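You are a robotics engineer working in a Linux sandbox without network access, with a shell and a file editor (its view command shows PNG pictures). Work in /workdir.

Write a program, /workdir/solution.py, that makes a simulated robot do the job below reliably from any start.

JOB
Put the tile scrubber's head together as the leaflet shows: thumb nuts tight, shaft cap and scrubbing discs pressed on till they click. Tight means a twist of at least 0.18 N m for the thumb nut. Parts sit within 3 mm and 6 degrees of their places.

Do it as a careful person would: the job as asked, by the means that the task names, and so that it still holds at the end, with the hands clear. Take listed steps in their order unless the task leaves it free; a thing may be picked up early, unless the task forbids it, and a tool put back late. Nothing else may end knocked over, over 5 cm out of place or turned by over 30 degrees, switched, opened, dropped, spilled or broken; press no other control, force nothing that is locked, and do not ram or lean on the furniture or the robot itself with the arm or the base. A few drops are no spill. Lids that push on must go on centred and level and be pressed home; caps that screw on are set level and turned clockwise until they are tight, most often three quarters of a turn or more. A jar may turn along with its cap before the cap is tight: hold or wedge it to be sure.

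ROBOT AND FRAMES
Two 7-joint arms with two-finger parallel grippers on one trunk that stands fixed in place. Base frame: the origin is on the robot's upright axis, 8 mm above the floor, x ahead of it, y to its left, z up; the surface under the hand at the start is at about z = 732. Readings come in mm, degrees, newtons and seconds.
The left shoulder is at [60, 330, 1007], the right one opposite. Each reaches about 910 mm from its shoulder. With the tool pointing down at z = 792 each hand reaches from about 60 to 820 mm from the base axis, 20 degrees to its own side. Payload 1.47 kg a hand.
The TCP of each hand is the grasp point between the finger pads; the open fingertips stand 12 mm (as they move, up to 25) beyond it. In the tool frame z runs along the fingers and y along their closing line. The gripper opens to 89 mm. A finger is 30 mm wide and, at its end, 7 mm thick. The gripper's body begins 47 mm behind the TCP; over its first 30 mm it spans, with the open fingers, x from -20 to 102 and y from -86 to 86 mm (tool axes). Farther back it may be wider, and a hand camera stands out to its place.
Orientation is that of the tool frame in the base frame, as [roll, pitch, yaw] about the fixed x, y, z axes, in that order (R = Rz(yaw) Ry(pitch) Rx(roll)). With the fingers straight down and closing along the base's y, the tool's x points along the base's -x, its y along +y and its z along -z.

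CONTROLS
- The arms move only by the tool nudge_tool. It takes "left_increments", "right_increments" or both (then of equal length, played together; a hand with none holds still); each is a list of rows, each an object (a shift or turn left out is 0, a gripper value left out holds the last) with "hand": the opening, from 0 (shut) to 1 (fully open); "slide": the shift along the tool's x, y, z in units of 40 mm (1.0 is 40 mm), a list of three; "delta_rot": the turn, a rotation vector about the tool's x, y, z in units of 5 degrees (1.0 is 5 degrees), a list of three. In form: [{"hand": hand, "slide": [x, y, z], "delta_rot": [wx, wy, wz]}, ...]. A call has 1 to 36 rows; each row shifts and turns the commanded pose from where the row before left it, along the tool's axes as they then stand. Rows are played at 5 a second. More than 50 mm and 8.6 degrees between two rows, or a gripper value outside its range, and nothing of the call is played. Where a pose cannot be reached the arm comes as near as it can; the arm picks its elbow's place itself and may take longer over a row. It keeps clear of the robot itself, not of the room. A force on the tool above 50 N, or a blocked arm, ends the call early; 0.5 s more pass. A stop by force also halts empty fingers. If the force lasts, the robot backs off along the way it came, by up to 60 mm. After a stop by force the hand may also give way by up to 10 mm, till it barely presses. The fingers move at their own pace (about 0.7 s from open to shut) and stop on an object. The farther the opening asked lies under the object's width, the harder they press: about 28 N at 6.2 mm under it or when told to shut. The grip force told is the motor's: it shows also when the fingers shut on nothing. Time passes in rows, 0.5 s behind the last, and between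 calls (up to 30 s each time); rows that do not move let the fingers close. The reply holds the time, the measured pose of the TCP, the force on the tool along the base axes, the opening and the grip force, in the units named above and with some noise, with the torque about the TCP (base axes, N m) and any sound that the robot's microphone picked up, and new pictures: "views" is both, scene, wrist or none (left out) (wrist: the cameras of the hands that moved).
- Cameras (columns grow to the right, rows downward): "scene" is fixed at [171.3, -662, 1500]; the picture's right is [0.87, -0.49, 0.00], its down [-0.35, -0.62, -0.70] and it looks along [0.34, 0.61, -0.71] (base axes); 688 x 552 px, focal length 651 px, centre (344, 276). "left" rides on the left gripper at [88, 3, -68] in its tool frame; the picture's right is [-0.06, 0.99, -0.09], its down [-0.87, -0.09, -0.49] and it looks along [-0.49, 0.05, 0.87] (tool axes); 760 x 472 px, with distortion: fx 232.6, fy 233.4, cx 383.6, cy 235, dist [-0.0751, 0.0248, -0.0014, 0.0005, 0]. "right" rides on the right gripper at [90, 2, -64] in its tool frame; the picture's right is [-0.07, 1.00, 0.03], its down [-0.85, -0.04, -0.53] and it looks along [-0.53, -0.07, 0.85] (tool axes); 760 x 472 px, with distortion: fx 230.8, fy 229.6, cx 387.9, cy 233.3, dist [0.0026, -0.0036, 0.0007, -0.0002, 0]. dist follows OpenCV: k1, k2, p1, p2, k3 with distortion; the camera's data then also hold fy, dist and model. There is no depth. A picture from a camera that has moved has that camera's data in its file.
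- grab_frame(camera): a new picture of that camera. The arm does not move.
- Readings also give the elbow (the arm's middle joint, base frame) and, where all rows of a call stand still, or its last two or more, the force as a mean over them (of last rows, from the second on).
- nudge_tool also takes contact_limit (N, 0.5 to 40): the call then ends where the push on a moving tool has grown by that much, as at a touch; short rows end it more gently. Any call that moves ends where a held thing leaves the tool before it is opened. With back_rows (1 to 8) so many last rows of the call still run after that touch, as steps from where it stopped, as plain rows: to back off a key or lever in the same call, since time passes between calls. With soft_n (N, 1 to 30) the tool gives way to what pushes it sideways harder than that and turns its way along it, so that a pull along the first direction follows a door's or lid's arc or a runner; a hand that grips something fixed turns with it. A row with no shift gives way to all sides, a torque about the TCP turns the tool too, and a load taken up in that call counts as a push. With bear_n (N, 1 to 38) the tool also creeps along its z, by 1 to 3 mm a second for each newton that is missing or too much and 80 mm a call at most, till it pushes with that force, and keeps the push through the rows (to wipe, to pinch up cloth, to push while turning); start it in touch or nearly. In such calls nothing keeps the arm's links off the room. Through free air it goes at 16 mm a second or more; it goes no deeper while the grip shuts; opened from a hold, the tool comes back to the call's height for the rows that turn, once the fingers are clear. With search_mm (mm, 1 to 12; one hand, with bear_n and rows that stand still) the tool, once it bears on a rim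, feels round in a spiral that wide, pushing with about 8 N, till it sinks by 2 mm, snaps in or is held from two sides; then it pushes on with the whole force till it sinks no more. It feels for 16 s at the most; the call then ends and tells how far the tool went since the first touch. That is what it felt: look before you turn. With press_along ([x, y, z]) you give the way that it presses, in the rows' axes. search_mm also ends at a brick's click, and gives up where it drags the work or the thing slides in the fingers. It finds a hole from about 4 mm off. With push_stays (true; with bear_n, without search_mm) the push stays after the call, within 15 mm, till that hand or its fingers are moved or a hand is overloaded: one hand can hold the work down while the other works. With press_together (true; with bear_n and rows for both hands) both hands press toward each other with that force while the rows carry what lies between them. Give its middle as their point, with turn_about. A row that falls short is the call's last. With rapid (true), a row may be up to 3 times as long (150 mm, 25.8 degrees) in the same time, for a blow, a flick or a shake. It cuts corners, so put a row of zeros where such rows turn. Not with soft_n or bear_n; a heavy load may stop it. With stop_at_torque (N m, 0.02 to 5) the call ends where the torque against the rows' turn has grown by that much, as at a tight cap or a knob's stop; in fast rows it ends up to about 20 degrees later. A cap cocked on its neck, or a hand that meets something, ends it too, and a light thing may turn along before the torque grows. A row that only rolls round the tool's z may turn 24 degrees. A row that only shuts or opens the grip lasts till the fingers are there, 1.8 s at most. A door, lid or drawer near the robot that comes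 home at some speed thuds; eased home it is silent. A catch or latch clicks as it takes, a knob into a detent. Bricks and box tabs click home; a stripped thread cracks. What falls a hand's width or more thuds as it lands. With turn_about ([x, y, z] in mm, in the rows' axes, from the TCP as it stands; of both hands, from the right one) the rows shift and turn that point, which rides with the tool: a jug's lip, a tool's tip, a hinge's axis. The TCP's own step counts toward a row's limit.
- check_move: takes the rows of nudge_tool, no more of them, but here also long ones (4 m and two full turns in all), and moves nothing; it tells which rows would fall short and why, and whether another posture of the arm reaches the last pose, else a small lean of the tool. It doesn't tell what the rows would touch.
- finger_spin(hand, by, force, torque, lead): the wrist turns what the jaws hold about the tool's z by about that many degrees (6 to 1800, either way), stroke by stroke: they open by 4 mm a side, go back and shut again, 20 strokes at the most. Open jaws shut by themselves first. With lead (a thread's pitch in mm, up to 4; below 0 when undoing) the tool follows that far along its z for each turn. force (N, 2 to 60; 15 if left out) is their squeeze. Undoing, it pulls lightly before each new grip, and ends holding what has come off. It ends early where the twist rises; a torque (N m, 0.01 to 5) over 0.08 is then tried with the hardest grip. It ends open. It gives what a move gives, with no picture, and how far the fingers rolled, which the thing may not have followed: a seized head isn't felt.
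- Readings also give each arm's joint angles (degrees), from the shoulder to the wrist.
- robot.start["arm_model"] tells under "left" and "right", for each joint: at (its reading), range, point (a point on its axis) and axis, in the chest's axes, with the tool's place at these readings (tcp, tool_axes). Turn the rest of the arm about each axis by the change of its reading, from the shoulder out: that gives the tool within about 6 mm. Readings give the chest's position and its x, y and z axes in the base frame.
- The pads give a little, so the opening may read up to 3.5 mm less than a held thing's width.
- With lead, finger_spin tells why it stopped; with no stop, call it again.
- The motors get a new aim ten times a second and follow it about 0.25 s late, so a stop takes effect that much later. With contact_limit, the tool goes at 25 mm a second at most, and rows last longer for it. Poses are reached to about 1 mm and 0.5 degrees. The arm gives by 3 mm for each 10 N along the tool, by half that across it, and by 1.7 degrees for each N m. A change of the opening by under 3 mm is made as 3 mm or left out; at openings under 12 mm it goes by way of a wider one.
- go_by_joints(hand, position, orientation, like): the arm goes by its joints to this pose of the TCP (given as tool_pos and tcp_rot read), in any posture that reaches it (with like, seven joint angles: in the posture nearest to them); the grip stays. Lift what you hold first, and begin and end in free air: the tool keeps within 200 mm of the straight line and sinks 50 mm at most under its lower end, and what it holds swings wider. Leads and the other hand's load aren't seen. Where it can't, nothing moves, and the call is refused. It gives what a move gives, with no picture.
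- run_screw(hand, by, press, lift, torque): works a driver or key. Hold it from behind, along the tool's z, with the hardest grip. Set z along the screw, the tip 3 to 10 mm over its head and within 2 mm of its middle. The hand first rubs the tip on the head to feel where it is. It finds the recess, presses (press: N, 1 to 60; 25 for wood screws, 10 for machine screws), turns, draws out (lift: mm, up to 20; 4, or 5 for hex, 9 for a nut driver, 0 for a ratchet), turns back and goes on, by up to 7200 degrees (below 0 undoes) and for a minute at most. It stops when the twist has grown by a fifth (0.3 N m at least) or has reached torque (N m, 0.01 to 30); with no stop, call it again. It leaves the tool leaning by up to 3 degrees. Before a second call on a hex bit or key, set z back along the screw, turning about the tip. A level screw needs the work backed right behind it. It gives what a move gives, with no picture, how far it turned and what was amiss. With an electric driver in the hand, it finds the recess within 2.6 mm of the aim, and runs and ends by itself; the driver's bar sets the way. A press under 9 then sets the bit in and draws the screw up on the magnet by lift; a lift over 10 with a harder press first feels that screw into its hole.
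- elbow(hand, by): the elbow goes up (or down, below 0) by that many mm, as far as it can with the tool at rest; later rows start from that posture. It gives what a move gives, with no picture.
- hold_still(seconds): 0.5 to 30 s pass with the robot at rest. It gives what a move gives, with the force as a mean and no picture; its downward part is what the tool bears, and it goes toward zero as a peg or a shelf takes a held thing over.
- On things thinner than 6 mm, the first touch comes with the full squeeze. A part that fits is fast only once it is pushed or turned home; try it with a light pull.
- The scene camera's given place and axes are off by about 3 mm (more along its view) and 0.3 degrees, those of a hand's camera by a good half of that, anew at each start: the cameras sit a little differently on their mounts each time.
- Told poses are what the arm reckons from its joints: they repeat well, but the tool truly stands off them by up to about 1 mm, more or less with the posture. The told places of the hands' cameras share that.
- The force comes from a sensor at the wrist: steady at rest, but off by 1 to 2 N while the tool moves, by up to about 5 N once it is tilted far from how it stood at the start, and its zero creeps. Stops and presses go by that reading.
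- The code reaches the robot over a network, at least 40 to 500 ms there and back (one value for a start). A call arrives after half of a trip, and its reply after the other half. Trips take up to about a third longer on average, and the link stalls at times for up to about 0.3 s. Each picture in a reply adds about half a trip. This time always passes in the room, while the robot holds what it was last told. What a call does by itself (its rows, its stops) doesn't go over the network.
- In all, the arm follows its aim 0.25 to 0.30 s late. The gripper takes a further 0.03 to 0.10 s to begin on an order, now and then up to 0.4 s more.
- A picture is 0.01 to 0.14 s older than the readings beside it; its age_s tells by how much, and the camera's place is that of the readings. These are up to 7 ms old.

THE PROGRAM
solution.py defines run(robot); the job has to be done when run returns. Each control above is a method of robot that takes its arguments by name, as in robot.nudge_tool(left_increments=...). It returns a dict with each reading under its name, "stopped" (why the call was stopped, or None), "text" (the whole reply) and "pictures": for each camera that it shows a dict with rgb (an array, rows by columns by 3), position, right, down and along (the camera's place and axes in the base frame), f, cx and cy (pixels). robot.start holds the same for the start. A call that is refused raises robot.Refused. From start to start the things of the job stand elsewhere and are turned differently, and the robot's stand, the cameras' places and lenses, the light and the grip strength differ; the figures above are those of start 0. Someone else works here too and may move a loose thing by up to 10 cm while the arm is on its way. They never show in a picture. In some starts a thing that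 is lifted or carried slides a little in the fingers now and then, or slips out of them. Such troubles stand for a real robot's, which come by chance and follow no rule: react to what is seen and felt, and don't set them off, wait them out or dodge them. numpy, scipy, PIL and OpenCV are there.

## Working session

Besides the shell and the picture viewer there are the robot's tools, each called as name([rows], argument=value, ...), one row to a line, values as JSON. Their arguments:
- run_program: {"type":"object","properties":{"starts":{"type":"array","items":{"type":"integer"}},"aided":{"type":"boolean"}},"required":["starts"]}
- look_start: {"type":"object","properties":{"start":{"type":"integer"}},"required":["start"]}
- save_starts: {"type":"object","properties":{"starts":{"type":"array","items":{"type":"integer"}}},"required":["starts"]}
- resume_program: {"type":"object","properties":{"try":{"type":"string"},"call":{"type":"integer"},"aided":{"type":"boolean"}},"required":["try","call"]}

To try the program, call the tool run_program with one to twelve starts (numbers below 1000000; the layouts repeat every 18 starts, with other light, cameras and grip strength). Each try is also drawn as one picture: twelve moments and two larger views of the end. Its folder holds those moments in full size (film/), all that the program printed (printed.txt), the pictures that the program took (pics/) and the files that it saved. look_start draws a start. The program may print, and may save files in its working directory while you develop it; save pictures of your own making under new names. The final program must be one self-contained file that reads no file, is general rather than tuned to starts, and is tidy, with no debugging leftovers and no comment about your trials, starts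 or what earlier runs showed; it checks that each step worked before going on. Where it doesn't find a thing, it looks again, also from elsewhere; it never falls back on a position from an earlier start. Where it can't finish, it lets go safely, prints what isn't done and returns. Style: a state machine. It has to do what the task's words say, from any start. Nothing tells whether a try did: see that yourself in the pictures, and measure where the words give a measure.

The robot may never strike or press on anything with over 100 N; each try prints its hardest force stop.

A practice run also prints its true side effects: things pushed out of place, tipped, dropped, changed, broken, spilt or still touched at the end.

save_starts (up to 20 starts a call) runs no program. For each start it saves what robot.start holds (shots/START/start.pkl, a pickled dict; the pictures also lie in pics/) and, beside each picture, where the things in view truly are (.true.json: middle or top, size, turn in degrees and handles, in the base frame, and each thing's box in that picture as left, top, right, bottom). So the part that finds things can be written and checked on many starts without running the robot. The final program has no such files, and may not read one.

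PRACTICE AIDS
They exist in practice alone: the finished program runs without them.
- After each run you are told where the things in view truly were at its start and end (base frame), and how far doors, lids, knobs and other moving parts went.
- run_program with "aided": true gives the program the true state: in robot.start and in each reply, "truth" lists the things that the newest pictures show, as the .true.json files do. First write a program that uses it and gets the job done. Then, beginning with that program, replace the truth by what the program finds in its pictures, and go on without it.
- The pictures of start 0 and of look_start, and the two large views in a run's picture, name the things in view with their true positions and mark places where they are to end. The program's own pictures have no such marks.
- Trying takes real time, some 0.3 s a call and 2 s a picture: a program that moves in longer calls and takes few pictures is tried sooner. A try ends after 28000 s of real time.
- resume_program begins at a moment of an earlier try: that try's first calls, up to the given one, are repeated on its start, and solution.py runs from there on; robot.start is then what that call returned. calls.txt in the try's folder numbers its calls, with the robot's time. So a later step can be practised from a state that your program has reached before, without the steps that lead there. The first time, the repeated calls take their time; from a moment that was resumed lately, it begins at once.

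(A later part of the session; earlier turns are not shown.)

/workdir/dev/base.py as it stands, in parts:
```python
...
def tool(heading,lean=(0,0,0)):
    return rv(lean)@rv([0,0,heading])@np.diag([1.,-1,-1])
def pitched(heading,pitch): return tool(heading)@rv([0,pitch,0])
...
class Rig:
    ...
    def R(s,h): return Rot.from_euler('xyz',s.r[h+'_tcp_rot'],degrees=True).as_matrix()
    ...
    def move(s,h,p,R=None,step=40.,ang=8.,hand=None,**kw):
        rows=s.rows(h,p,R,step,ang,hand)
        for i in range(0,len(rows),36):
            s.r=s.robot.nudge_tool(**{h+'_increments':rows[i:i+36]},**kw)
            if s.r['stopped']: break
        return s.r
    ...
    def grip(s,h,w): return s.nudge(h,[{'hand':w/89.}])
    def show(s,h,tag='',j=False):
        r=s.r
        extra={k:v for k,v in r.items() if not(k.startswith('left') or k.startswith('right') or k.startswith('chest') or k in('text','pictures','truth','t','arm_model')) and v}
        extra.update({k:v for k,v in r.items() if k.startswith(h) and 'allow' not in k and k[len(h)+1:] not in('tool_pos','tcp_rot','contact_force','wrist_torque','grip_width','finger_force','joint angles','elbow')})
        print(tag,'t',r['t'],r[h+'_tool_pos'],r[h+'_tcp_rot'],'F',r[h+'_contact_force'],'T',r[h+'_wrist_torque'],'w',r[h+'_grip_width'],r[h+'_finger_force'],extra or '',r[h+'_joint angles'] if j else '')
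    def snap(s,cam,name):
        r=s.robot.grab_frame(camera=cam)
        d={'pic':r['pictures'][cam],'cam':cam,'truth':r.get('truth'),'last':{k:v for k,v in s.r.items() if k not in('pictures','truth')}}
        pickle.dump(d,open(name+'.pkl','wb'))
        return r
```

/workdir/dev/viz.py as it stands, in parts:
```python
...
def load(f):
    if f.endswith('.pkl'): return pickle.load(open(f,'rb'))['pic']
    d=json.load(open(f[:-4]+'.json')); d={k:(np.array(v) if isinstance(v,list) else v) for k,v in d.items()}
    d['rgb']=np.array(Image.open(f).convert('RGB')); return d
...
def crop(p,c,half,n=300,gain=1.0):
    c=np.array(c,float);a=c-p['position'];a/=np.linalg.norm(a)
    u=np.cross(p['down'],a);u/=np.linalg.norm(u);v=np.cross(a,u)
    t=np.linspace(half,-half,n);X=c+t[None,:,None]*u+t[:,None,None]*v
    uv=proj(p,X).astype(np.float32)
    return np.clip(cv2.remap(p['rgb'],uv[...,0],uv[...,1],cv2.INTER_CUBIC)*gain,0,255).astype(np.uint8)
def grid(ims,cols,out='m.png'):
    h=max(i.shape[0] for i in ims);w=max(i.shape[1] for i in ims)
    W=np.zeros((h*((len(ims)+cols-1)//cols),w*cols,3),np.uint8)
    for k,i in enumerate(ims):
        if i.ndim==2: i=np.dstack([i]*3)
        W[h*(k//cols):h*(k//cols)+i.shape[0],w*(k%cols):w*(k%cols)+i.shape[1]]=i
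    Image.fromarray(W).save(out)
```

```bash
cd /workdir; cut -c1-150 runs/007_start0/printed.txt; python3 - <<'E'
import sys;sys.path.insert(0,'dev')
from viz import *
from base import *
ims=[]
for nm,d,h in [('pinion',20,30),('bush',20,30),('nut',18,30),('gear',24,42),('disc',5,45)]:
    for k in 'huv':
        f=f'runs/007_start0/{nm}_{k}.pkl';l=pickle.load(open(f,'rb'))['last']
        c=np.array(l['left_tool_pos'])+d*Rot.from_euler('xyz',l['left_tcp_rot'],degrees=True).as_matrix()[:,2]
        ims.append(crop(load(f),c,h,280,1.3 if k=='h' else 2.2))
grid([ims[3*i+j] for j in range(3) for i in range(5)],5)
E
```

```text
 t 15.7 [449.6, 19.5, 930.0] [-179.8, 50.1, -89.9] F [-0.9, -0.7, -0.1] T [0.06, -0.07, -0.12] w 88.9 0.1  [15.7, 3.3, 14.1, 130.9, 73.0, 43.3, 64.0]
pinion t 23.7 [395.3, 279.2, 775.4] [-179.9, 0.2, 90.2] F [-0.1, 0.1, 0.0] T [-0.01, -0.01, -0.01] w 39.9 0.0  
grip t 24.7 [395.3, 279.2, 775.4] [-179.9, 0.2, 89.7] F [-0.1, 0.2, 0.1] T [-0.02, 0.01, 0.0] w 35.3 27.6 {'left_mean force': [-0.25, 0.03, 0.12]} 
show t 29.6 [450.6, 85.1, 1030.2] [179.6, 79.9, 89.7] F [-0.2, -0.2, -0.5] T [0.17, 0.02, 0.03] w 35.3 28.4  [-2.4, -3.9, 4.2, 137.2, 84.1, 81.9, 47.2
down t 37.1 [395.3, 278.9, 774.9] [-179.9, 0.0, 90.1] F [-0.2, -0.1, -0.6] T [0.01, -0.04, 0.0] w 35.3 28.1 {'stopped': "stopped in row 1 (left hand):
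bush t 44.0 [478.0, 348.4, 774.8] [-179.8, 0.1, 90.2] F [-0.2, -0.2, -0.1] T [0.02, -0.04, 0.02] w 35.7 0.0  
grip t 45.2 [478.3, 348.4, 774.9] [180.0, 0.2, 89.9] F [0.0, 0.3, -0.1] T [-0.05, 0.0, -0.01] w 13.6 28.0 {'left_mean force': [0.0, 0.17, -0.19]} 
show t 50.2 [449.8, 85.3, 1030.1] [-177.9, 79.9, 91.7] F [-0.1, -0.1, -0.3] T [0.12, 0.01, 0.02] w 13.6 27.8  [-2.9, -3.7, 4.6, 137.0, 83.7, 82.4, 47.
down t 57.9 [478.3, 348.7, 774.3] [180.0, -0.2, 89.9] F [-0.1, 0.1, -0.3] T [-0.01, -0.01, 0.0] w 13.6 27.9 {'stopped': "stopped in row 1 (left hand):
nut t 65.0 [405.6, 200.7, 769.7] [179.7, 0.1, 90.2] F [0.0, 0.2, 0.3] T [-0.02, 0.01, 0.0] w 44.8 0.1  
grip t 66.5 [405.6, 200.8, 769.7] [179.7, 0.1, 90.2] F [0.0, 0.4, 0.2] T [-0.05, 0.0, 0.0] w 24.8 27.5 {'left_mean force': [0.04, 0.28, 0.27]} 
show t 71.5 [450.5, 84.9, 1029.6] [179.8, 80.1, 90.0] F [-0.1, 0.1, -1.0] T [0.04, 0.0, 0.04] w 24.8 27.9  [3.2, -3.9, -1.3, 137.4, 84.2, 81.6, 47.1]
down t 79.1 [405.7, 200.2, 769.1] [179.9, -0.3, 90.0] F [-0.4, 0.3, 0.1] T [-0.04, -0.01, 0.0] w 24.8 27.9 {'stopped': "stopped in row 1 (left hand): 
gear t 86.2 [622.9, 212.4, 785.3] [-179.9, 0.2, 90.0] F [0.1, 0.2, 0.1] T [-0.04, 0.01, 0.01] w 44.8 0.1  
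grip t 87.3 [622.7, 212.5, 785.0] [-179.9, 0.1, 89.9] F [0.0, 0.0, 0.0] T [0.01, -0.03, 0.0] w 20.3 28.0 {'left_mean force': [0.09, 0.07, 0.05]} 
show t 92.1 [450.4, 84.6, 1030.3] [-177.3, 80.0, 92.7] F [-0.2, 0.2, -0.4] T [0.11, 0.0, 0.03] w 20.3 28.4  [-14.6, -3.9, 16.1, 137.1, 84.5, 82.9, 47.
down t 100.0 [622.2, 212.9, 784.4] [180.0, -0.1, 89.8] F [-0.6, 0.0, -0.3] T [0.0, -0.06, 0.0] w 20.3 27.4 {'stopped': "stopped in row 1 (left hand): 
disc t 106.4 [561.5, 325.4, 764.8] [179.8, -0.1, 89.9] F [-0.3, 0.4, 0.0] T [-0.06, -0.05, 0.0] w 74.9 0.0  
grip t 108.1 [561.4, 325.6, 765.9] [179.9, -0.1, 89.8] F [-0.1, 0.4, 0.8] T [-0.06, 0.01, 0.0] w 55.6 27.1 {'left_mean force': [-0.25, 0.26, 0.84]} 
show t 113.1 [450.5, 84.1, 1029.2] [-179.1, 79.8, 91.1] F [-0.2, 0.2, -0.8] T [0.05, 0.01, 0.03] w 55.6 27.5  [-34.9, -4.9, 36.1, 137.3, 85.5, 84.0, 4
down t 121.9 [562.2, 325.3, 765.8] [-180.0, 0.0, 90.0] F [-0.9, 0.4, 0.9] T [-0.01, -0.07, 0.02] w 55.3 26.5 {'stopped': "stopped in row 1 (left hand)
tip t 133.6 [481.3, 152.4, 756.3] [179.9, 0.1, 90.0] F [-0.1, 0.2, 0.0] T [-0.04, -0.01, 0.0] w 88.9 0.0 {'stopped': "stopped in row 30 (left hand): t
tip t 140.5 [479.6, 150.0, 762.6] [180.0, -0.1, 89.8] F [-0.1, 0.2, 0.4] T [-0.02, 0.0, 0.0] w 70.0 0.6 {'stopped': "stopped in row 25 (left hand): th
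tip t 146.7 [480.1, 150.4, 765.5] [180.0, -0.1, 90.3] F [0.2, 0.5, 0.8] T [-0.02, 0.01, -0.01] w 56.0 0.5 {'stopped': "stopped in row 22 (left hand): 
tip t 152.5 [480.5, 149.2, 767.7] [180.0, 0.0, 89.8] F [0.2, 0.3, 1.0] T [-0.03, 0.0, 0.0] w 39.9 0.0 {'stopped': "stopped in row 22 (left hand): the 
tip t 158.6 [479.6, 150.2, 768.7] [-180.0, 0.0, 89.8] F [-1.0, 0.6, 0.5] T [0.01, -0.08, 0.0] w 25.5 0.1 {'stopped': "stopped in row 21 (left hand): t
tip t 164.6 [480.6, 149.8, 768.6] [180.0, 0.0, 90.2] F [-0.2, 0.2, 1.7] T [-0.01, -0.01, 0.0] w 13.6 0.1 {'stopped': "stopped in row 21 (left hand): t
tip t 170.2 [479.3, 150.2, 768.1] [180.0, 0.0, 89.7] F [-0.3, 0.5, 0.6] T [-0.07, 0.0, -0.01] w 3.1 0.0 {'stopped': "stopped in row 21 (left hand): th
272.0475845336914
```

View /workdir/m.png

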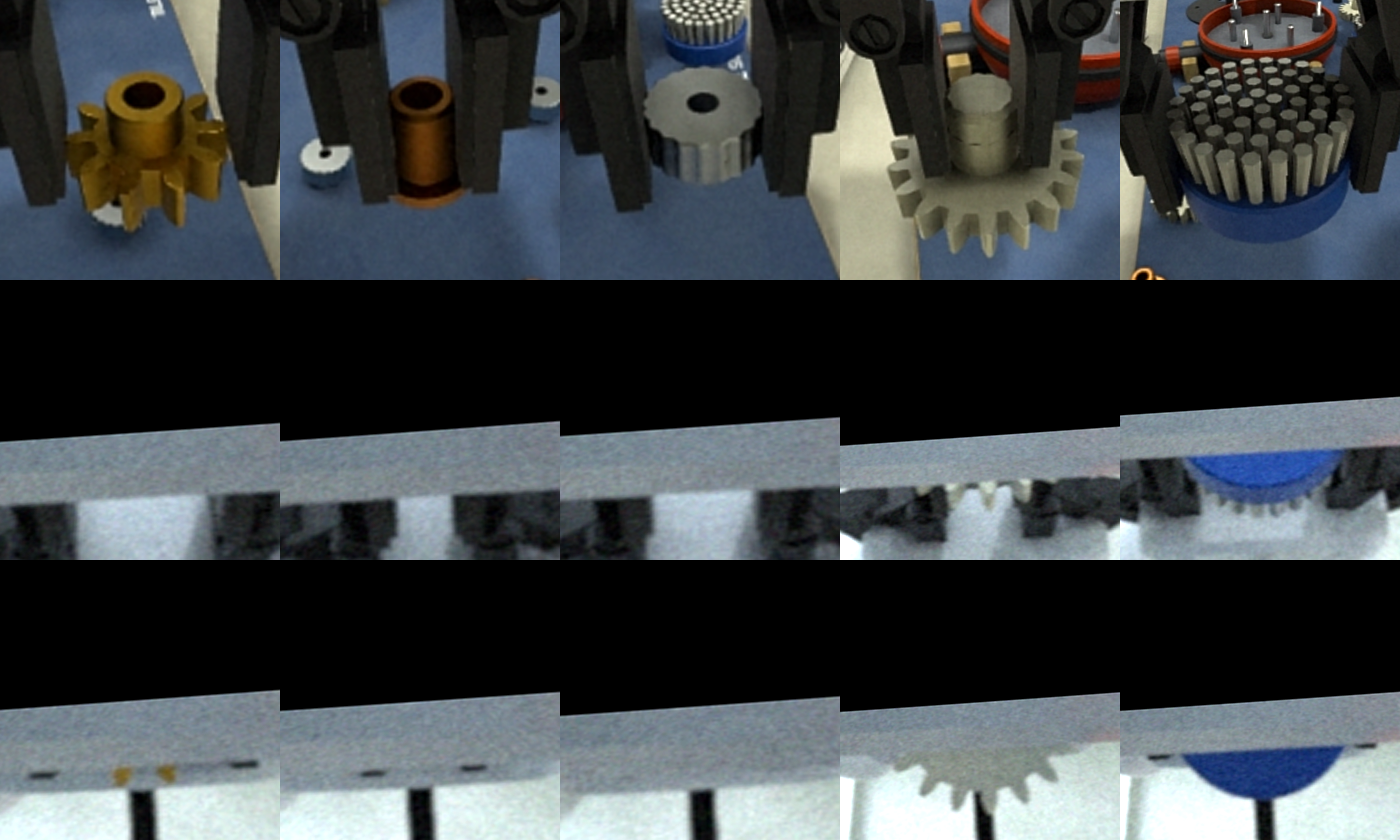

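```bash
cd /workdir; python3 - <<'E'
s=open('dev/base.py').read()
s=s.replace("k.startswith('chest') or k in","k.startswith('chest') or k.startswith('stopped ') or k in").replace("        print(tag,'t'","        extra={k:(v[:70] if isinstance(v,str) and k=='stopped' else v) for k,v in extra.items() if 'mean force' not in k}\n        print(tag,'t'")
open('dev/base.py','w').write(s)
E
cat dev/base.py > solution.py; cat >> solution.py <<'E'
def run(robot):
    t0=time.time()
    g=Rig(robot)
    g.move('right',[420,-200,1050],tool(90))
    g.r=robot.go_by_joints(hand='left',position=[400,330,1000],orientation=[180,0,90],like=[0,-20,0,120,0,80,90])
    g.move('right',[450,-60,1080],tool(-90)); g.move('right',[450,-20,1080],pitched(-90,-50))
    h='left'
    first=robot.start['pictures']['left']['f']==232.6
    for nm,c,z,w in ([('nut',(406,200),777,45),('bush',(478,348),775,36)] if first else [('gear',(623,213),785,45),('disc',(562,326),768,75)]):
        g.move(h,[*c,900],tool(90),hand=w); r=g.snap(h,nm+'_a')
        t=min((t for t in r['truth'] if nm in t['name']),key=lambda t:np.linalg.norm(np.array(t['centre'][:2])-c)); c=t['centre'][:2]
        g.move(h,[*c,z],tool(90))
        g.grip(h,0)
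        g.move(h,[*c,900],tool(90))
        g.move(h,[450,150,1040],pitched(90,-60)); g.move(h,[450,45,1030],pitched(90,-90)); g.show(h,'show',1); g.snap('right',nm+'_u')
        g.move(h,[450,45,1040],pitched(90,-35)); g.snap('right',nm+'_v')
        g.move(h,[450,200,1000],tool(90))
        g.move(h,[*c,900],tool(90));g.move(h,[*c,z+1],tool(90))
        g.grip(h,w); g.move(h,[*c,900],tool(90))
    print(t0,time.time()-t0)
E
```

```text
(no output)
```

run_program(starts=[0,18], aided=true)

```text
start 0: the program ran to its end; ended at 55 s after 34 calls; force stops 0; side effects: none; picture: runs/008_start0/film.png
truly, at the start (base frame, mm): brass pinion middle [395.0, 279.0, 755.0], turned 0.0 degrees; gear cover middle [579.0, -208.0, 756.0], turned 81.0 degrees; bronze bush middle [438.0, 323.0, 755.0], turned 176.0 degrees; nylon gear middle [457.0, -240.0, 761.0], turned 87.0 degrees; bronze bush middle [640.0, 296.0, 755.0], turned 140.0 degrees; nylon gear middle [623.0, 213.0, 761.0], turned -133.0 degrees; bronze bush middle [478.0, 348.0, 755.0], turned 34.0 degrees; nylon gear middle [385.0, -131.0, 761.0], turned -179.0 degrees; shaft cap middle [401.0, -198.0, 750.0], turned -70.0 degrees; thumb nut middle [406.0, 200.0, 752.0], turned 73.0 degrees; scrubbing disc middle [562.0, 326.0, 760.0], turned -84.0 degrees; thumb nut middle [522.0, 232.0, 752.0], turned -156.0 degrees; scrubbing disc middle [392.0, -33.0, 760.0], turned -101.0 degrees; thumb nut middle [586.0, 145.0, 752.0], turned 126.0 degrees; scrubbing disc middle [459.0, -390.0, 760.0], turned -154.0 degrees; scrubber housing middle [563.0, -4.0, 780.0], turned -85.0 degrees
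truly, at the end (base frame, mm): brass pinion middle [395.0, 279.0, 755.0], turned 0.0 degrees; gear cover middle [579.0, -208.0, 756.0], turned 81.0 degrees; bronze bush middle [438.0, 323.0, 755.0], turned 176.0 degrees; nylon gear middle [457.0, -240.0, 761.0], turned 87.0 degrees; bronze bush middle [640.0, 296.0, 755.0], turned 140.0 degrees; nylon gear middle [623.0, 213.0, 761.0], turned -133.0 degrees; bronze bush middle [477.0, 348.0, 755.0], turned 28.0 degrees; nylon gear middle [385.0, -131.0, 761.0], turned -179.0 degrees; shaft cap middle [401.0, -198.0, 750.0], turned -70.0 degrees; thumb nut middle [405.0, 200.0, 752.0], turned 74.0 degrees; scrubbing disc middle [562.0, 326.0, 760.0], turned -84.0 degrees; thumb nut middle [522.0, 232.0, 752.0], turned -156.0 degrees; scrubbing disc middle [392.0, -33.0, 760.0], turned -101.0 degrees; thumb nut middle [586.0, 145.0, 752.0], turned 126.0 degrees; scrubbing disc middle [459.0, -390.0, 760.0], turned -154.0 degrees; scrubber housing middle [563.0, -4.0, 780.0], turned -85.0 degrees
show t 22.8 [449.8, 45.2, 1030.7] [24.4, 89.6, -65.8] F [0.1, -0.2, -0.4] T [0.13, 0.02, -0.02] w 24.8 28.1  [1.4, 2.1, 4.9, 137.7, 94.9, 86.2, 39.9]
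show t 43.4 [449.8, 45.1, 1028.8] [67.0, 90.0, -22.9] F [-0.2, -0.3, -0.6] T [0.09, 0.02, 0.05] w 13.6 27.8  [2.2, 1.8, 4.3, 137.9, 94.9, 85.6, 40.2]
1799031089.5003378 59.617151975631714

start 18: the program ran to its end; ended at 65 s after 34 calls; force stops 0; side effects: none; picture: runs/008_start18/film.png
truly, at the start (base frame, mm): brass pinion middle [395.0, 279.0, 755.0], turned 0.0 degrees; gear cover middle [579.0, -208.0, 756.0], turned 81.0 degrees; bronze bush middle [438.0, 323.0, 755.0], turned 176.0 degrees; nylon gear middle [457.0, -240.0, 761.0], turned 87.0 degrees; bronze bush middle [640.0, 296.0, 755.0], turned 140.0 degrees; nylon gear middle [623.0, 213.0, 761.0], turned -133.0 degrees; bronze bush middle [478.0, 348.0, 755.0], turned 34.0 degrees; nylon gear middle [385.0, -131.0, 761.0], turned -179.0 degrees; shaft cap middle [401.0, -198.0, 750.0], turned -70.0 degrees; thumb nut middle [406.0, 200.0, 752.0], turned 73.0 degrees; scrubbing disc middle [562.0, 326.0, 760.0], turned -84.0 degrees; thumb nut middle [522.0, 232.0, 752.0], turned -156.0 degrees; scrubbing disc middle [392.0, -33.0, 760.0], turned -101.0 degrees; thumb nut middle [586.0, 145.0, 752.0], turned 126.0 degrees; scrubbing disc middle [459.0, -390.0, 760.0], turned -154.0 degrees; scrubber housing middle [563.0, -4.0, 780.0], turned -85.0 degrees
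truly, at the end (base frame, mm): brass pinion middle [395.0, 279.0, 755.0], turned 0.0 degrees; gear cover middle [579.0, -208.0, 756.0], turned 81.0 degrees; bronze bush middle [438.0, 323.0, 755.0], turned 176.0 degrees; nylon gear middle [457.0, -240.0, 761.0], turned 87.0 degrees; bronze bush middle [640.0, 296.0, 755.0], turned 140.0 degrees; nylon gear middle [623.0, 212.0, 761.0], turned -134.0 degrees; bronze bush middle [478.0, 348.0, 755.0], turned 34.0 degrees; nylon gear middle [385.0, -131.0, 761.0], turned -179.0 degrees; shaft cap middle [401.0, -198.0, 750.0], turned -70.0 degrees; thumb nut middle [406.0, 200.0, 752.0], turned 73.0 degrees; scrubbing disc middle [563.0, 326.0, 760.0], turned -84.0 degrees; thumb nut middle [522.0, 232.0, 752.0], turned -156.0 degrees; scrubbing disc middle [392.0, -33.0, 760.0], turned -101.0 degrees; thumb nut middle [586.0, 145.0, 752.0], turned 126.0 degrees; scrubbing disc middle [459.0, -390.0, 760.0], turned -154.0 degrees; scrubber housing middle [563.0, -4.0, 780.0], turned -85.0 degrees
show t 27.8 [449.2, 44.6, 1030.0] [-132.6, 89.7, 136.9] F [0.0, 0.5, -0.9] T [-0.07, 0.0, 0.0] w 20.4 28.3  [-17.2, 2.1, 23.8, 137.5, 94.0, 85.2, 40.7]
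show t 52.7 [449.1, 43.7, 1030.3] [92.3, 90.0, 1.8] F [-0.1, 0.5, -0.8] T [-0.06, 0.02, 0.01] w 55.6 27.9  [-38.8, 2.8, 45.8, 137.5, 93.7, 84.3, 40.4]
1799031090.6928623 74.55578327178955
```

```bash
cd /workdir; python3 - <<'E'
import sys;sys.path.insert(0,'dev')
from viz import *
from base import *
ims=[]
for k in 'uv':
  for s,nm,d,h in [(0,'bush',24,22),(0,'nut',26,22),(18,'gear',36,36),(18,'disc',20,36)]:
        f=f'runs/008_start{s}/{nm}_{k}.pkl';l=pickle.load(open(f,'rb'))['last']
        c=np.array(l['left_tool_pos'])+d*Rot.from_euler('xyz',l['left_tcp_rot'],degrees=True).as_matrix()[:,2]
        ims.append(crop(load(f),c,h,330,2.0))
grid(ims,4)
E
```

```text
(no output)
```

View /workdir/m.png

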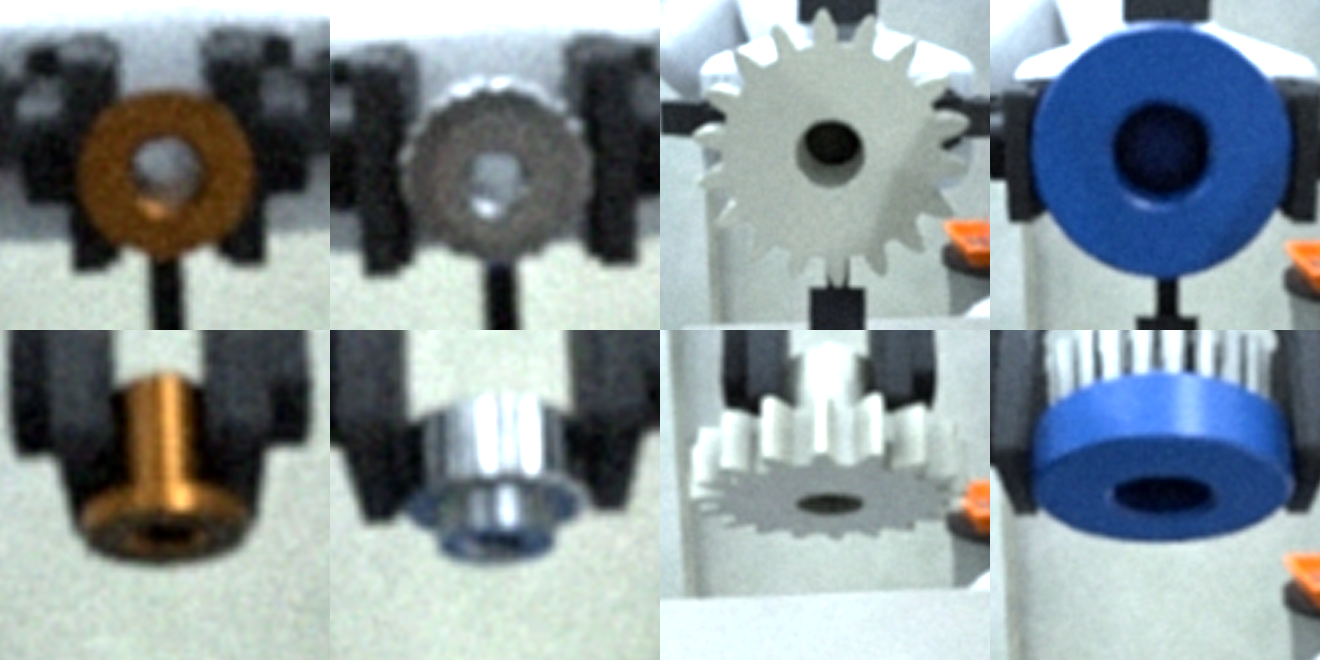

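```bash
cd /workdir; mkdir -p src; cat > src/a_head.py <<'E'
"""Assemble the tile scrubber's head in the order of its leaflet."""
import itertools

import cv2
import numpy as np
from scipy import ndimage
from scipy.spatial.transform import Rotation

UP = np.array([0.0, 0.0, 1.0])


# ---------------------------------------------------------------------------------------------
# Geometry (mm and degrees throughout)
# ---------------------------------------------------------------------------------------------

def turn(vector):
    return Rotation.from_rotvec(vector, degrees=True).as_matrix()


def turn_vector(matrix):
    return Rotation.from_matrix(matrix).as_rotvec(degrees=True)


def wrap(angle, period=360.0):
    return (angle + period / 2) % period - period / 2


def norm(v):
    return np.linalg.norm(v, axis=-1)


def unit(v):
    return v / np.maximum(norm(v), 1e-9)[..., None]


def toward(angle):
    """Level unit vector(s) at this bearing."""
    a = np.radians(angle)
    return np.stack([np.cos(a), np.sin(a), 0 * a], -1)


def bearing(v):
    return np.degrees(np.arctan2(v[1], v[0]))


def level_distance(a, b):
    return norm(np.asarray(a)[..., :2] - np.asarray(b)[..., :2])


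def at_height(p, z):
    return np.array([p[0], p[1], z], float)


def lean_to(axis):
    """Rotation vector of the least turn that takes the vertical to this axis."""
    return toward(bearing(axis) + 90) * np.degrees(np.arccos(np.clip(axis[2], -1, 1)))


class Pose:
    """A frame: its origin p and the matrix R of its axes."""

    def __init__(self, p, R=np.eye(3)):
        self.p, self.R = np.array(p, float), np.array(R, float)

    def place(self, local):
        return np.asarray(local) @ self.R.T + self.p

    def local(self, points):
        return (np.asarray(points) - self.p) @ self.R

    def __matmul__(self, other):
        return Pose(self.place(other.p), self.R @ other.R)

    def inverse(self):
        return Pose(-self.p @ self.R, self.R.T)

    def shifted(self, by):
        return Pose(self.p + by, self.R)

    def changed(self, step):
        """Shifted by step[:3] and turned about its origin by the rotation vector step[3:]."""
        return Pose(self.p + step[:3], turn(step[3:]) @ self.R)

    @property
    def axis(self):
        return self.R[:, 2]

    @property
    def tilt(self):
        return float(norm(lean_to(self.axis)))

    @property
    def spin(self):
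        return bearing(turn(-lean_to(self.axis)) @ self.R[:, 0])


def standing(p, spin=0.0):
    return Pose(p, turn(UP * spin))
E
cat > src/c_view.py <<'E'


# ---------------------------------------------------------------------------------------------
# Pictures, and fitting shapes to their edges
# ---------------------------------------------------------------------------------------------

def sample(image, uv):
    """Bilinear samples of an image at any array of pixel positions."""
    flat = uv.reshape(-1, 2).astype(np.float32)
    count = len(flat)
    flat = np.vstack([flat, np.zeros((512 - count % 512, 2), np.float32)]).reshape(-1, 512, 2)
    values = cv2.remap(image, flat, None, cv2.INTER_LINEAR, borderMode=cv2.BORDER_REPLICATE)
    return values.reshape(-1, *image.shape[2:])[:count].reshape(*uv.shape[:-1], *image.shape[2:])


class View:
    """A picture with its camera. mount is the correction of the camera's told pose."""

    def __init__(self, picture, mount=np.zeros(6), tool=None, opening=None):
        self.rgb = np.asarray(picture["rgb"])
        axes = np.array([picture[k] for k in ("right", "down", "along")], float).T
        self.told = Pose(picture["position"], Rotation.from_matrix(axes).as_matrix())
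        self.focal = np.array([picture["f"], picture.get("fy", picture["f"])])
        self.centre = np.array([picture["cx"], picture["cy"]])
        self.dist = np.asarray(picture.get("dist", np.zeros(5)), float)
        self.tool = tool
        self.remount(mount)
        self.tones = cv2.GaussianBlur(np.sqrt(self.rgb + np.float32(6)), (0, 0), 0.7)
        self.clear = np.zeros(self.rgb.shape[:2], np.uint8)
        self.clear[4:-4, 4:-4] = 1
        if tool is not None:
            self.mask_hand(opening)

    def remount(self, mount):
        self.pose = self.told @ Pose(mount[:3], turn(mount[3:]))

    def mask_hand(self, opening):
        tip, inner = tip_reach(opening), opening / 2
        blocks = [((-15, 15), (inner, inner + 8), (-25, tip)),
                  ((-17, 17), (inner + 3, inner + 14), (-25, tip - 20)),
                  ((-20, 20), (inner + 3, inner + 40), (-45, tip - 40))]
        for block, side in itertools.product(blocks, (1, -1)):
            corners = np.array(list(itertools.product(*block))) * [1, side, 1]
            uv = self.project(self.tool.place(corners)).round().astype(np.int32)
            cv2.fillConvexPoly(self.clear, cv2.convexHull(uv), 0)
        self.clear[int(self.project(self.tool.place([0.0, 0.0, -40.0]))[1]):] = 0

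    def project(self, points):
        local = self.pose.local(points)
        xy = local[..., :2] / np.maximum(local[..., 2:], 1.0)
        xy = xy * np.minimum(1, 2.6 / np.maximum(norm(xy), 1e-9))[..., None]
        x, y = xy[..., 0], xy[..., 1]
        k1, k2, p1, p2, k3 = self.dist
        r2 = x * x + y * y
        gain = 1 + r2 * (k1 + r2 * (k2 + r2 * k3))
        bent = np.stack([x * gain + 2 * p1 * x * y + p2 * (r2 + 2 * x * x),
                         y * gain + 2 * p2 * x * y + p1 * (r2 + 2 * y * y)], -1)
        return bent * self.focal + self.centre

    def shows(self, points):
        ahead = unit(self.pose.local(points))[..., 2] > 0.45
        return ahead & (sample(self.clear, self.project(points)) > 0)

    def outline(self, shape, pose):
        """The shape's edge points in sight: in its own frame, as pixels, and their normals."""
        points, tangents = shape.edges_seen_from(pose.local(self.pose.p))
        keep = self.shows(pose.place(points))
        points, tangents = points[keep], tangents[keep]
        uv = self.project(pose.place(points))
        along = unit(self.project(pose.place(points + 0.1 * tangents)) - uv)
        return points, uv, along[:, ::-1] * [1, -1]

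    def nearest_edges(self, uv, normals, reach):
        """For each pixel the offset along its normal to the best edge, and that edge's weight."""
        steps = np.arange(-reach - 1, reach + 1.01, 0.5)
        lines = uv[:, None] + steps[:, None] * normals[:, None]
        aside = (normals[:, ::-1] * [1, -1])[:, None]
        left, middle, right = (sample(self.tones, lines + k * aside) for k in (-1, 0, 1))
        profile = (left + middle + right) / 3
        across = norm(profile[:, 2:] - profile[:, :-2])
        skew = norm(right - left)[:, 2:-2] / 2
        before, here, after = across[:, :-2], across[:, 1:-1], across[:, 2:]
        strength = here ** 2 / (here ** 2 + 2 * skew ** 2 + FAINT_EDGE ** 2)
        strength *= (here >= before) & (here > after)
        offsets = steps[2:-2]
        best = np.argmax(strength * np.sqrt(here) * np.exp(-(offsets / reach) ** 2), 1)
        a, b, c, weight = (v[np.arange(len(uv)), best] for v in (before, here, after, strength))
        peak = np.clip((c - a) / np.maximum(2 * b - a - c, 1e-6), -1, 1)
        return offsets[best] + 0.25 * peak, weight


FAINT_EDGE = 0.25


def tip_reach(opening):
    """How far the fingertips stand beyond the TCP."""
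    return float(np.interp(opening, [0, 14, 26, 40, 56, 70, 89], [24.1, 24.7, 24.7, 23.7, 21.5, 18.6, 12.3]))
E
cat > dev/meas.py <<'E'
import sys,pickle;sys.path.insert(0,'dev')
exec(open('src/a_head.py').read());exec(open('src/c_view.py').read())
from scipy.optimize import least_squares
import viz
def lv(f,mount=np.zeros(6)):
    d=pickle.load(open(f,'rb'));h=d['cam'];l=d['last']
    return View(d['pic'],mount,Pose(l[h+'_tool_pos'],Rotation.from_euler('xyz',l[h+'_tcp_rot'],degrees=True).as_matrix()),l[h+'_grip_width'])
def circ(r,z,n,c=(0,0,0)):
    a=np.arange(n)*360/n; return toward(a)*r+np.array(c)+UP*z,toward(a+90)
def hidden(P,E,solids):
    h=np.zeros(len(P),bool)
    for cx,cy,r,z0,z1 in solids:
        o=P-[cx,cy,0];d=E-P
        a=(d[:,:2]**2).sum(1)+1e-9;b=(o[:,:2]*d[:,:2]).sum(1);c=(o[:,:2]**2).sum(1)-(r-.15)**2
        D=b*b-a*c;s=np.sqrt(np.maximum(D,0));t0,t1=(-b-s)/a,(-b+s)/a
        u0,u1=(z0+.15-P[:,2])/d[:,2],(z1-.15-P[:,2])/d[:,2]
        h|=(D>0)&(np.maximum(np.maximum(t0,np.minimum(u0,u1)),0)<np.minimum(t1,np.maximum(u0,u1)))
    return h
def sil(E,s,n=6):
    cx,cy,r,z0,z1=s;d=E-[cx,cy,0];D=norm(d[:2]);a=np.degrees(np.arccos(min(1,r/D)))
    z=z0+(z1-z0)*(np.arange(n)+.5)/n
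    P=np.vstack([np.array([cx,cy,0])+r*toward(bearing(d)+k*a)+z[:,None]*UP for k in(1,-1)]);return P,np.tile(UP,(len(P),1))
def measure(model,x0,views,mount=None,reaches=(5,3,2,1.5,1.5)):
    keys=list(x0);x=np.array([x0[k] for k in keys]+([] if mount is None else list(mount)),float)
    def pts(x,v):
        q=dict(zip(keys,x))
        if mount is not None: v.remount(x[-6:])
        pose=standing([q['x'],q['y'],q.get('z',Z0)],q.get('spin',0));E=pose.local(v.pose.p)
        edges,solids=model(q,E)
        P=np.vstack([e[0] for e in edges]);T=np.vstack([e[1] for e in edges])
        return pose.place(P),T@pose.R.T,P,E,solids
    for reach in reaches:
        obs=[]
        for v in views:
            W,T,P,E,solids=pts(x,v);k=v.shows(W)&~hidden(P,E,solids)
            uv=v.project(W[k]);al=unit(v.project(W[k]+.1*T[k])-uv);n=al[:,::-1]*[1,-1]
            d,w=v.nearest_edges(uv,n,reach);obs.append((k,uv+d[:,None]*n,n,w))
        xs=x.copy()
        def res(x): return np.concatenate([((v.project(pts(x,v)[0][k])-q)*n).sum(1)*w for v,(k,q,n,w) in zip(views,obs)]+[(x-xs)*.05])
        s=least_squares(res,x,loss='cauchy',f_scale=reach/5,max_nfev=12);x=s.x
    print({k:round(float(v),2) for k,v in zip(keys,x)},x[len(keys):].round(2),'med',np.median(abs(s.fun)).round(3))
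    ims=[]
    for v,(k,q,n,w) in zip(views,obs):
        uv=v.project(pts(x,v)[0][k]);lo=np.maximum(uv.min(0)-8,0).astype(int);hi=(uv.max(0)+8).astype(int);sc=SZ/max(hi-lo)
        M=np.array([[sc,0,-lo[0]*sc],[0,sc,-lo[1]*sc]]);im=cv2.warpAffine(np.clip(v.rgb*1.4,0,255).astype(np.uint8),M,(SZ,SZ),flags=cv2.INTER_CUBIC)
        for u in (uv-lo)*sc: cv2.circle(im,tuple(u.round().astype(int).tolist()),1,(0,255,0),-1)
        ims.append(im)
    return dict(zip(keys,x)),x[-6:],ims
Z0=744;SZ=600
E
cat > dev/m1.py <<'E'
exec(open('dev/meas.py').read())
def hous(q,E):
    e=[circ(q['ro'],q['zr'],90),circ(q['ri'],q['zr'],90)];s=[]
    if 'rp' in q:
        e+=[circ(q['rt'],q['zs'],14),circ(q['rc'],q['zc'],14)];s+=[(0,0,q['r4'],q['zc'],q['zs']-1)]
        c,t=circ(q['ri'],q['zf'],60); e.append((c,t))
        for a in(0,120,240):
            c=q['rp']*toward(a);e+=[circ(q['rt'],q['zp'],14,c)];s+=[(*c[:2],q['r4'],q['zf']+5,q['zp']-1)]
            c=q['rs']*toward(a+60);e+=[circ(q['rb'],q['zb'],20,c),circ(q['rst'],q['zt'],12,c)];s+=[(*c[:2],q['rb'],q['zf']+5,q['zb']),(*c[:2],q['r3'],q['zb'],q['zt']-1)]
    return e+[sil(E,k) for k in s],s
out=[]
for fs in ([f'runs/006_start0/hL{k}.pkl' for k in range(8)],[f'runs/005_start0/hR{k}.pkl' for k in range(8)]):
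    V=[lv(f) for f in fs]
    q,m,ims=measure(hous,dict(x=536.6,y=-6.3,ro=82,ri=77,zr=54),V,np.zeros(6),(8,5,3,2))
    q.update(spin=5,rp=42,rs=66,rt=3,r4=4,r3=3,zs=66,rc=7,zc=36,zf=34,zp=56,rb=7,zb=54,rst=2.4,zt=71)
    q,m,ims=measure(hous,q,V,m,(6,4,3,2,2,1.5,1.5)); out+=[ims[2],ims[7]]
viz.grid(out,2)
E
time python3 dev/m1.py
```

```text
{'x': 537.19, 'y': -5.07, 'ro': 82.66, 'ri': 78.68, 'zr': 53.61} [ 1.6  -1.02 -0.05  0.12 -0.18  0.18] med 0.33
{'x': 537.17, 'y': -5.09, 'ro': 83.31, 'ri': 79.34, 'zr': 53.22, 'spin': 5.03, 'rp': 42.82, 'rs': 65.26, 'rt': 4.08, 'r4': 4.0, 'r3': 3.08, 'zs': 65.37, 'rc': 7.14, 'zc': 35.95, 'zf': 33.08, 'zp': 58.16, 'rb': 7.23, 'zb': 53.33, 'rst': 2.08, 'zt': 70.73} [ 1.84 -1.37 -0.82  0.09 -0.24  0.16] med 0.25
{'x': 536.31, 'y': -6.15, 'ro': 79.12, 'ri': 75.12, 'zr': 55.42} [ 0.43 -0.15  1.8  -0.11  0.17 -0.01] med 0.315
{'x': 536.31, 'y': -6.15, 'ro': 79.5, 'ri': 75.48, 'zr': 55.22, 'spin': 5.15, 'rp': 40.81, 'rs': 66.14, 'rt': 3.94, 'r4': 3.73, 'r3': 2.97, 'zs': 66.71, 'rc': 6.78, 'zc': 38.98, 'zf': 36.44, 'zp': 59.94, 'rb': 7.26, 'zb': 52.68, 'rst': 1.09, 'zt': 70.93} [ 0.76 -0.29  1.33 -0.12  0.05  0.01] med 0.234
real	0m19.963s
user	0m31.124s
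sys	0m0.228s
```

View /workdir/m.png

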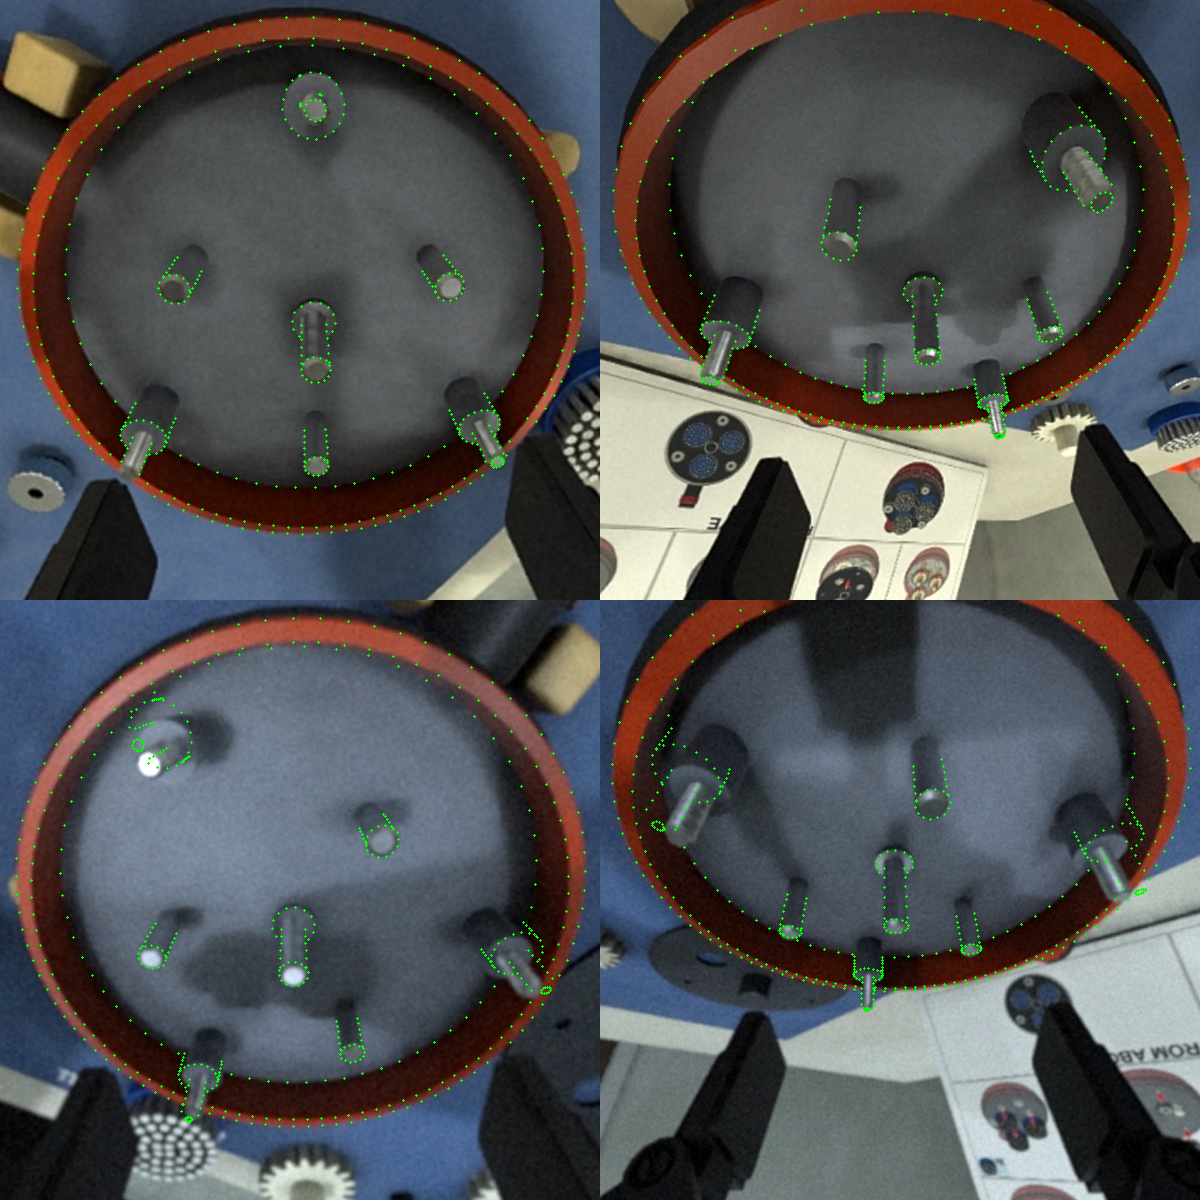

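```bash
cd /workdir; cat > dev/m1.py <<'E'
exec(open('dev/meas.py').read())
def hous(q,E):
    q=dict(q,rp=42,rs=64,ro=81.74)
    e=[circ(q['ro'],q['zr'],90),circ(q['ri'],q['zr'],90)];s=[]
    if 'rt' in q:
        e+=[circ(q['rt'],q['zs'],14),circ(q['rc'],q['zc'],14)];s+=[(0,0,q['r4'],q['zc'],q['zs']-1)]
        c,t=circ(q['ri'],q['zf'],60); e.append((c,t))
        for a in(0,120,240):
            c=q['rp']*toward(a);e+=[circ(q['rt'],q['zp'],14,c)];s+=[(*c[:2],q['r4'],q['zf']+5,q['zp']-1)]
            c=q['rs']*toward(a+60);e+=[circ(q['rb'],q['zb'],20,c),circ(q['rst'],q['zt'],12,c)];s+=[(*c[:2],q['rb'],q['zf']+5,q['zb']),(*c[:2],q['r3'],q['zb'],q['zt']-1)]
    return e+[sil(E,k) for k in s],s
M=[]
for fs in ([f'runs/006_start0/hL{k}.pkl' for k in range(8)],[f'runs/005_start0/hR{k}.pkl' for k in range(8)]):
    V=[lv(f) for f in fs]
    q,m,ims=measure(hous,dict(x=536.6,y=-6.3,ri=77.8,zr=54),V,np.zeros(6),(8,5,3,2))
    q.update(spin=5,rt=4,r4=4,r3=3,zs=66,rc=7,zc=36,zf=34,zp=59,rb=7,zb=54,rst=2.4,zt=71)
    q,m,ims=measure(hous,q,V,m,(4,3,2,1.5,1.5));M.append(m)
pickle.dump(M,open('dev/M0.pkl','wb'))
E
python3 dev/m1.py; cat > dev/m2.py <<'E'
exec(open('dev/meas.py').read())
M=pickle.load(open('dev/M0.pkl','rb'));SZ=300
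def teeth(N,z,prof):
    P=[];T=[]
    for k in range(N):
        R=turn(UP*k*360/N)
        for (r0,w0),(r1,w1) in zip(prof,prof[1:]):
            for s in(1,-1):
                for f in(.3,.7):
                    P.append(R@[r0+(r1-r0)*f,s*(w0+(w1-w0)*f),z]);T.append(R@unit(np.array([r1-r0,s*(w1-w0),0])))
    return np.array(P),np.array(T)
def pinion(q,E):
    s=[(0,0,q['rh'],q['zt'],q['h']-.7)]
    return [circ(q['rh'],q['h']-.7,24),circ(q['rb'],q['h'],16),teeth(10,q['zt'],[(11.5,q['w0']),(15,q['w1']),(17.5,q['w2'])])]+[sil(E,k) for k in s],s
def bush(q,E):
    s=[(0,0,q['r'],q['zf'],q['h']-.7),(0,0,q['rf'],0,q['zf'])]
    return [circ(q['r'],q['h']-.7,24),circ(q['rb'],q['h'],16),circ(q['rf'],q['zf'],30)]+[sil(E,s[0])],s
def nut(q,E):
    s=[(0,0,q['r'],q['z0'],q['h'])]
    return [circ(q['r'],q['h'],50),circ(q['rb'],q['h'],16),circ(q['r'],q['z0'],30)]+[sil(E,s[0])],s
def gear(q,E):
    s=[(0,0,q['rh'],q['zt'],q['h'])]
    return [circ(q['rt'],q['h'],24),teeth(18,q['zt'],[(23.5,q['w0']),(26.5,q['w1']),(29.5,q['w2'])])]+[sil(E,k) for k in s],s
def cover(q,E):
    s=[(0,0,q['rk'],q['zt'],q['h'])]
    e=[circ(q['ro'],q['zt'],90),circ(q['rk'],q['h'],24)]
    for a in(0,120,240): e+=[circ(q['rh'],q['zt'],24,42*toward(a+90)),circ(q['rs'],q['zt'],12,64*toward(a+30))]
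    return e+[sil(E,k) for k in s],s
out=[]
for nm,f,q in [('pinion',pinion,dict(x=395,y=279,spin=0,rh=8,zt=12,h=22,rb=4.3,w0=1.6,w1=2,w2=.7)),('bush',bush,dict(x=438,y=323,r=7,zf=3,rf=11,h=22,rb=4.3)),
  ('nut',nut,dict(x=406,y=200,r=12.5,z0=5,h=16,rb=3.2)),('gear',gear,dict(x=623,y=213,spin=-133,rh=10,rt=10,zt=12,h=34,w0=2.2,w1=2,w2=.7)),
  ('cover',cover,dict(x=579,y=-208,spin=81,ro=82,zt=3,rk=11,h=23,rh=11.5,rs=3.8))]:
    V=[lv(f'runs/006_start0/{nm}{k}.pkl',M[0]) for k in range(6)] if nm!='cover' else [lv(f'runs/005_start0/{nm}{k}.pkl',M[1]) for k in range(4)]
    q,m,ims=measure(f,q,V,None,(4,3,2,1.5,1.5));out+=[ims[1],ims[3]]
v=lv('runs/006_start0/disc3.pkl',M[0]);v2=lv('runs/006_start0/disc4.pkl',M[0])
t=np.linspace(-37.5,37.5,300)
for u in (v,v2): out.append(sample(u.rgb,u.project(standing([544,366,775],-137).place(np.stack([*np.meshgrid(t,t),np.zeros((300,300))],-1)))))
g=cv2.GaussianBlur(out[-2].astype(np.float32)[...,0],(0,0),1);lab,n=ndimage.label(g>0.8*g.max())
c=np.array(ndimage.center_of_mass(g>0,lab,range(1,n+1)))[:,::-1]*75/299-37.5;a=np.bincount(lab.ravel())[1:];c=c[(a>100)&(a<500)];print(np.sqrt(np.median(a)/np.pi)/4,c.mean(0));c-=c.mean(0)
r=norm(c);an=np.degrees(np.arctan2(c[:,1],c[:,0]))%360
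for lo,hi in((0,3),(3,9),(9,15),(15,21),(21,29)): k=(r>=lo)&(r<hi);print(k.sum(),r[k].mean(),np.sort(an[k]).round())
viz.grid(out,4)
E
python3 dev/m2.py
```

```text
{'x': 537.18, 'y': -5.08, 'ri': 77.79, 'zr': 54.23} [ 1.56 -0.56  0.92  0.16 -0.19  0.19] med 0.329
{'x': 537.16, 'y': -5.11, 'ri': 77.84, 'zr': 54.19, 'spin': 5.03, 'rt': 3.99, 'r4': 3.92, 'r3': 3.02, 'zs': 66.13, 'rc': 7.0, 'zc': 37.26, 'zf': 34.43, 'zp': 59.06, 'rb': 7.09, 'zb': 54.33, 'rst': 2.03, 'zt': 71.42} [ 1.75 -0.67  0.89  0.14 -0.24  0.16] med 0.256
{'x': 536.3, 'y': -6.16, 'ri': 77.61, 'zr': 53.69} [ 0.34 -1.3  -1.09 -0.19  0.14  0.03] med 0.334
{'x': 536.28, 'y': -6.16, 'ri': 77.62, 'zr': 54.26, 'spin': 4.97, 'rt': 4.03, 'r4': 3.84, 'r3': 3.14, 'zs': 66.02, 'rc': 7.0, 'zc': 37.5, 'zf': 34.94, 'zp': 59.07, 'rb': 7.19, 'zb': 54.42, 'rst': 2.11, 'zt': 71.4} [ 0.96 -0.82 -1.63 -0.13 -0.09  0.19] med 0.283
{'x': 394.78, 'y': 279.64, 'spin': -0.79, 'rh': 7.97, 'zt': 12.0, 'h': 22.31, 'rb': 4.15, 'w0': 1.73, 'w1': 2.02, 'w2': 0.72} [] med 0.31
{'x': 438.14, 'y': 323.94, 'r': 6.94, 'zf': 3.05, 'rf': 11.07, 'h': 22.09, 'rb': 4.2} [] med 0.373
{'x': 406.49, 'y': 200.59, 'r': 12.17, 'z0': 5.88, 'h': 16.22, 'rb': 3.16} [] med 0.373
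{'x': 623.71, 'y': 213.11, 'spin': -132.85, 'rh': 10.43, 'rt': 10.22, 'zt': 12.64, 'h': 33.18, 'w0': 2.42, 'w1': 2.17, 'w2': 0.93} [] med 0.184
{'x': 579.5, 'y': -208.15, 'spin': 81.25, 'ro': 82.1, 'zt': 3.63, 'rk': 12.01, 'h': 20.05, 'rh': 11.68, 'rs': 3.62} [] med 0.268
1.9796945404879822 [ 0.26352529 -0.88922288]
0 nan []
4 4.262500164989398 [  6.  98. 175. 260.]
10 11.136477990848089 [  1.  39.  75. 110. 144. 178. 212. 248. 285. 323.]
17 18.010836399490145 [  1.  22.  44.  65.  86. 107. 127. 148. 168. 188. 209. 230. 251. 273.
 294. 316. 338.]
24 24.96595783551891 [  0.  16.  31.  46.  61.  76.  91. 106. 120. 135. 149. 164. 179. 193.
 208. 223. 238. 253. 268. 283. 298. 314. 329. 345.]/workdir/dev/m2.py:41: RuntimeWarning: Mean of empty slice.
  for lo,hi in((0,3),(3,9),(9,15),(15,21),(21,29)): k=(r>=lo)&(r<hi);print(k.sum(),r[k].mean(),np.sort(an[k]).round())
numpy/_core/_methods.py:144: RuntimeWarning: invalid value encountered in scalar divide
  ret = ret.dtype.type(ret / rcount)
```

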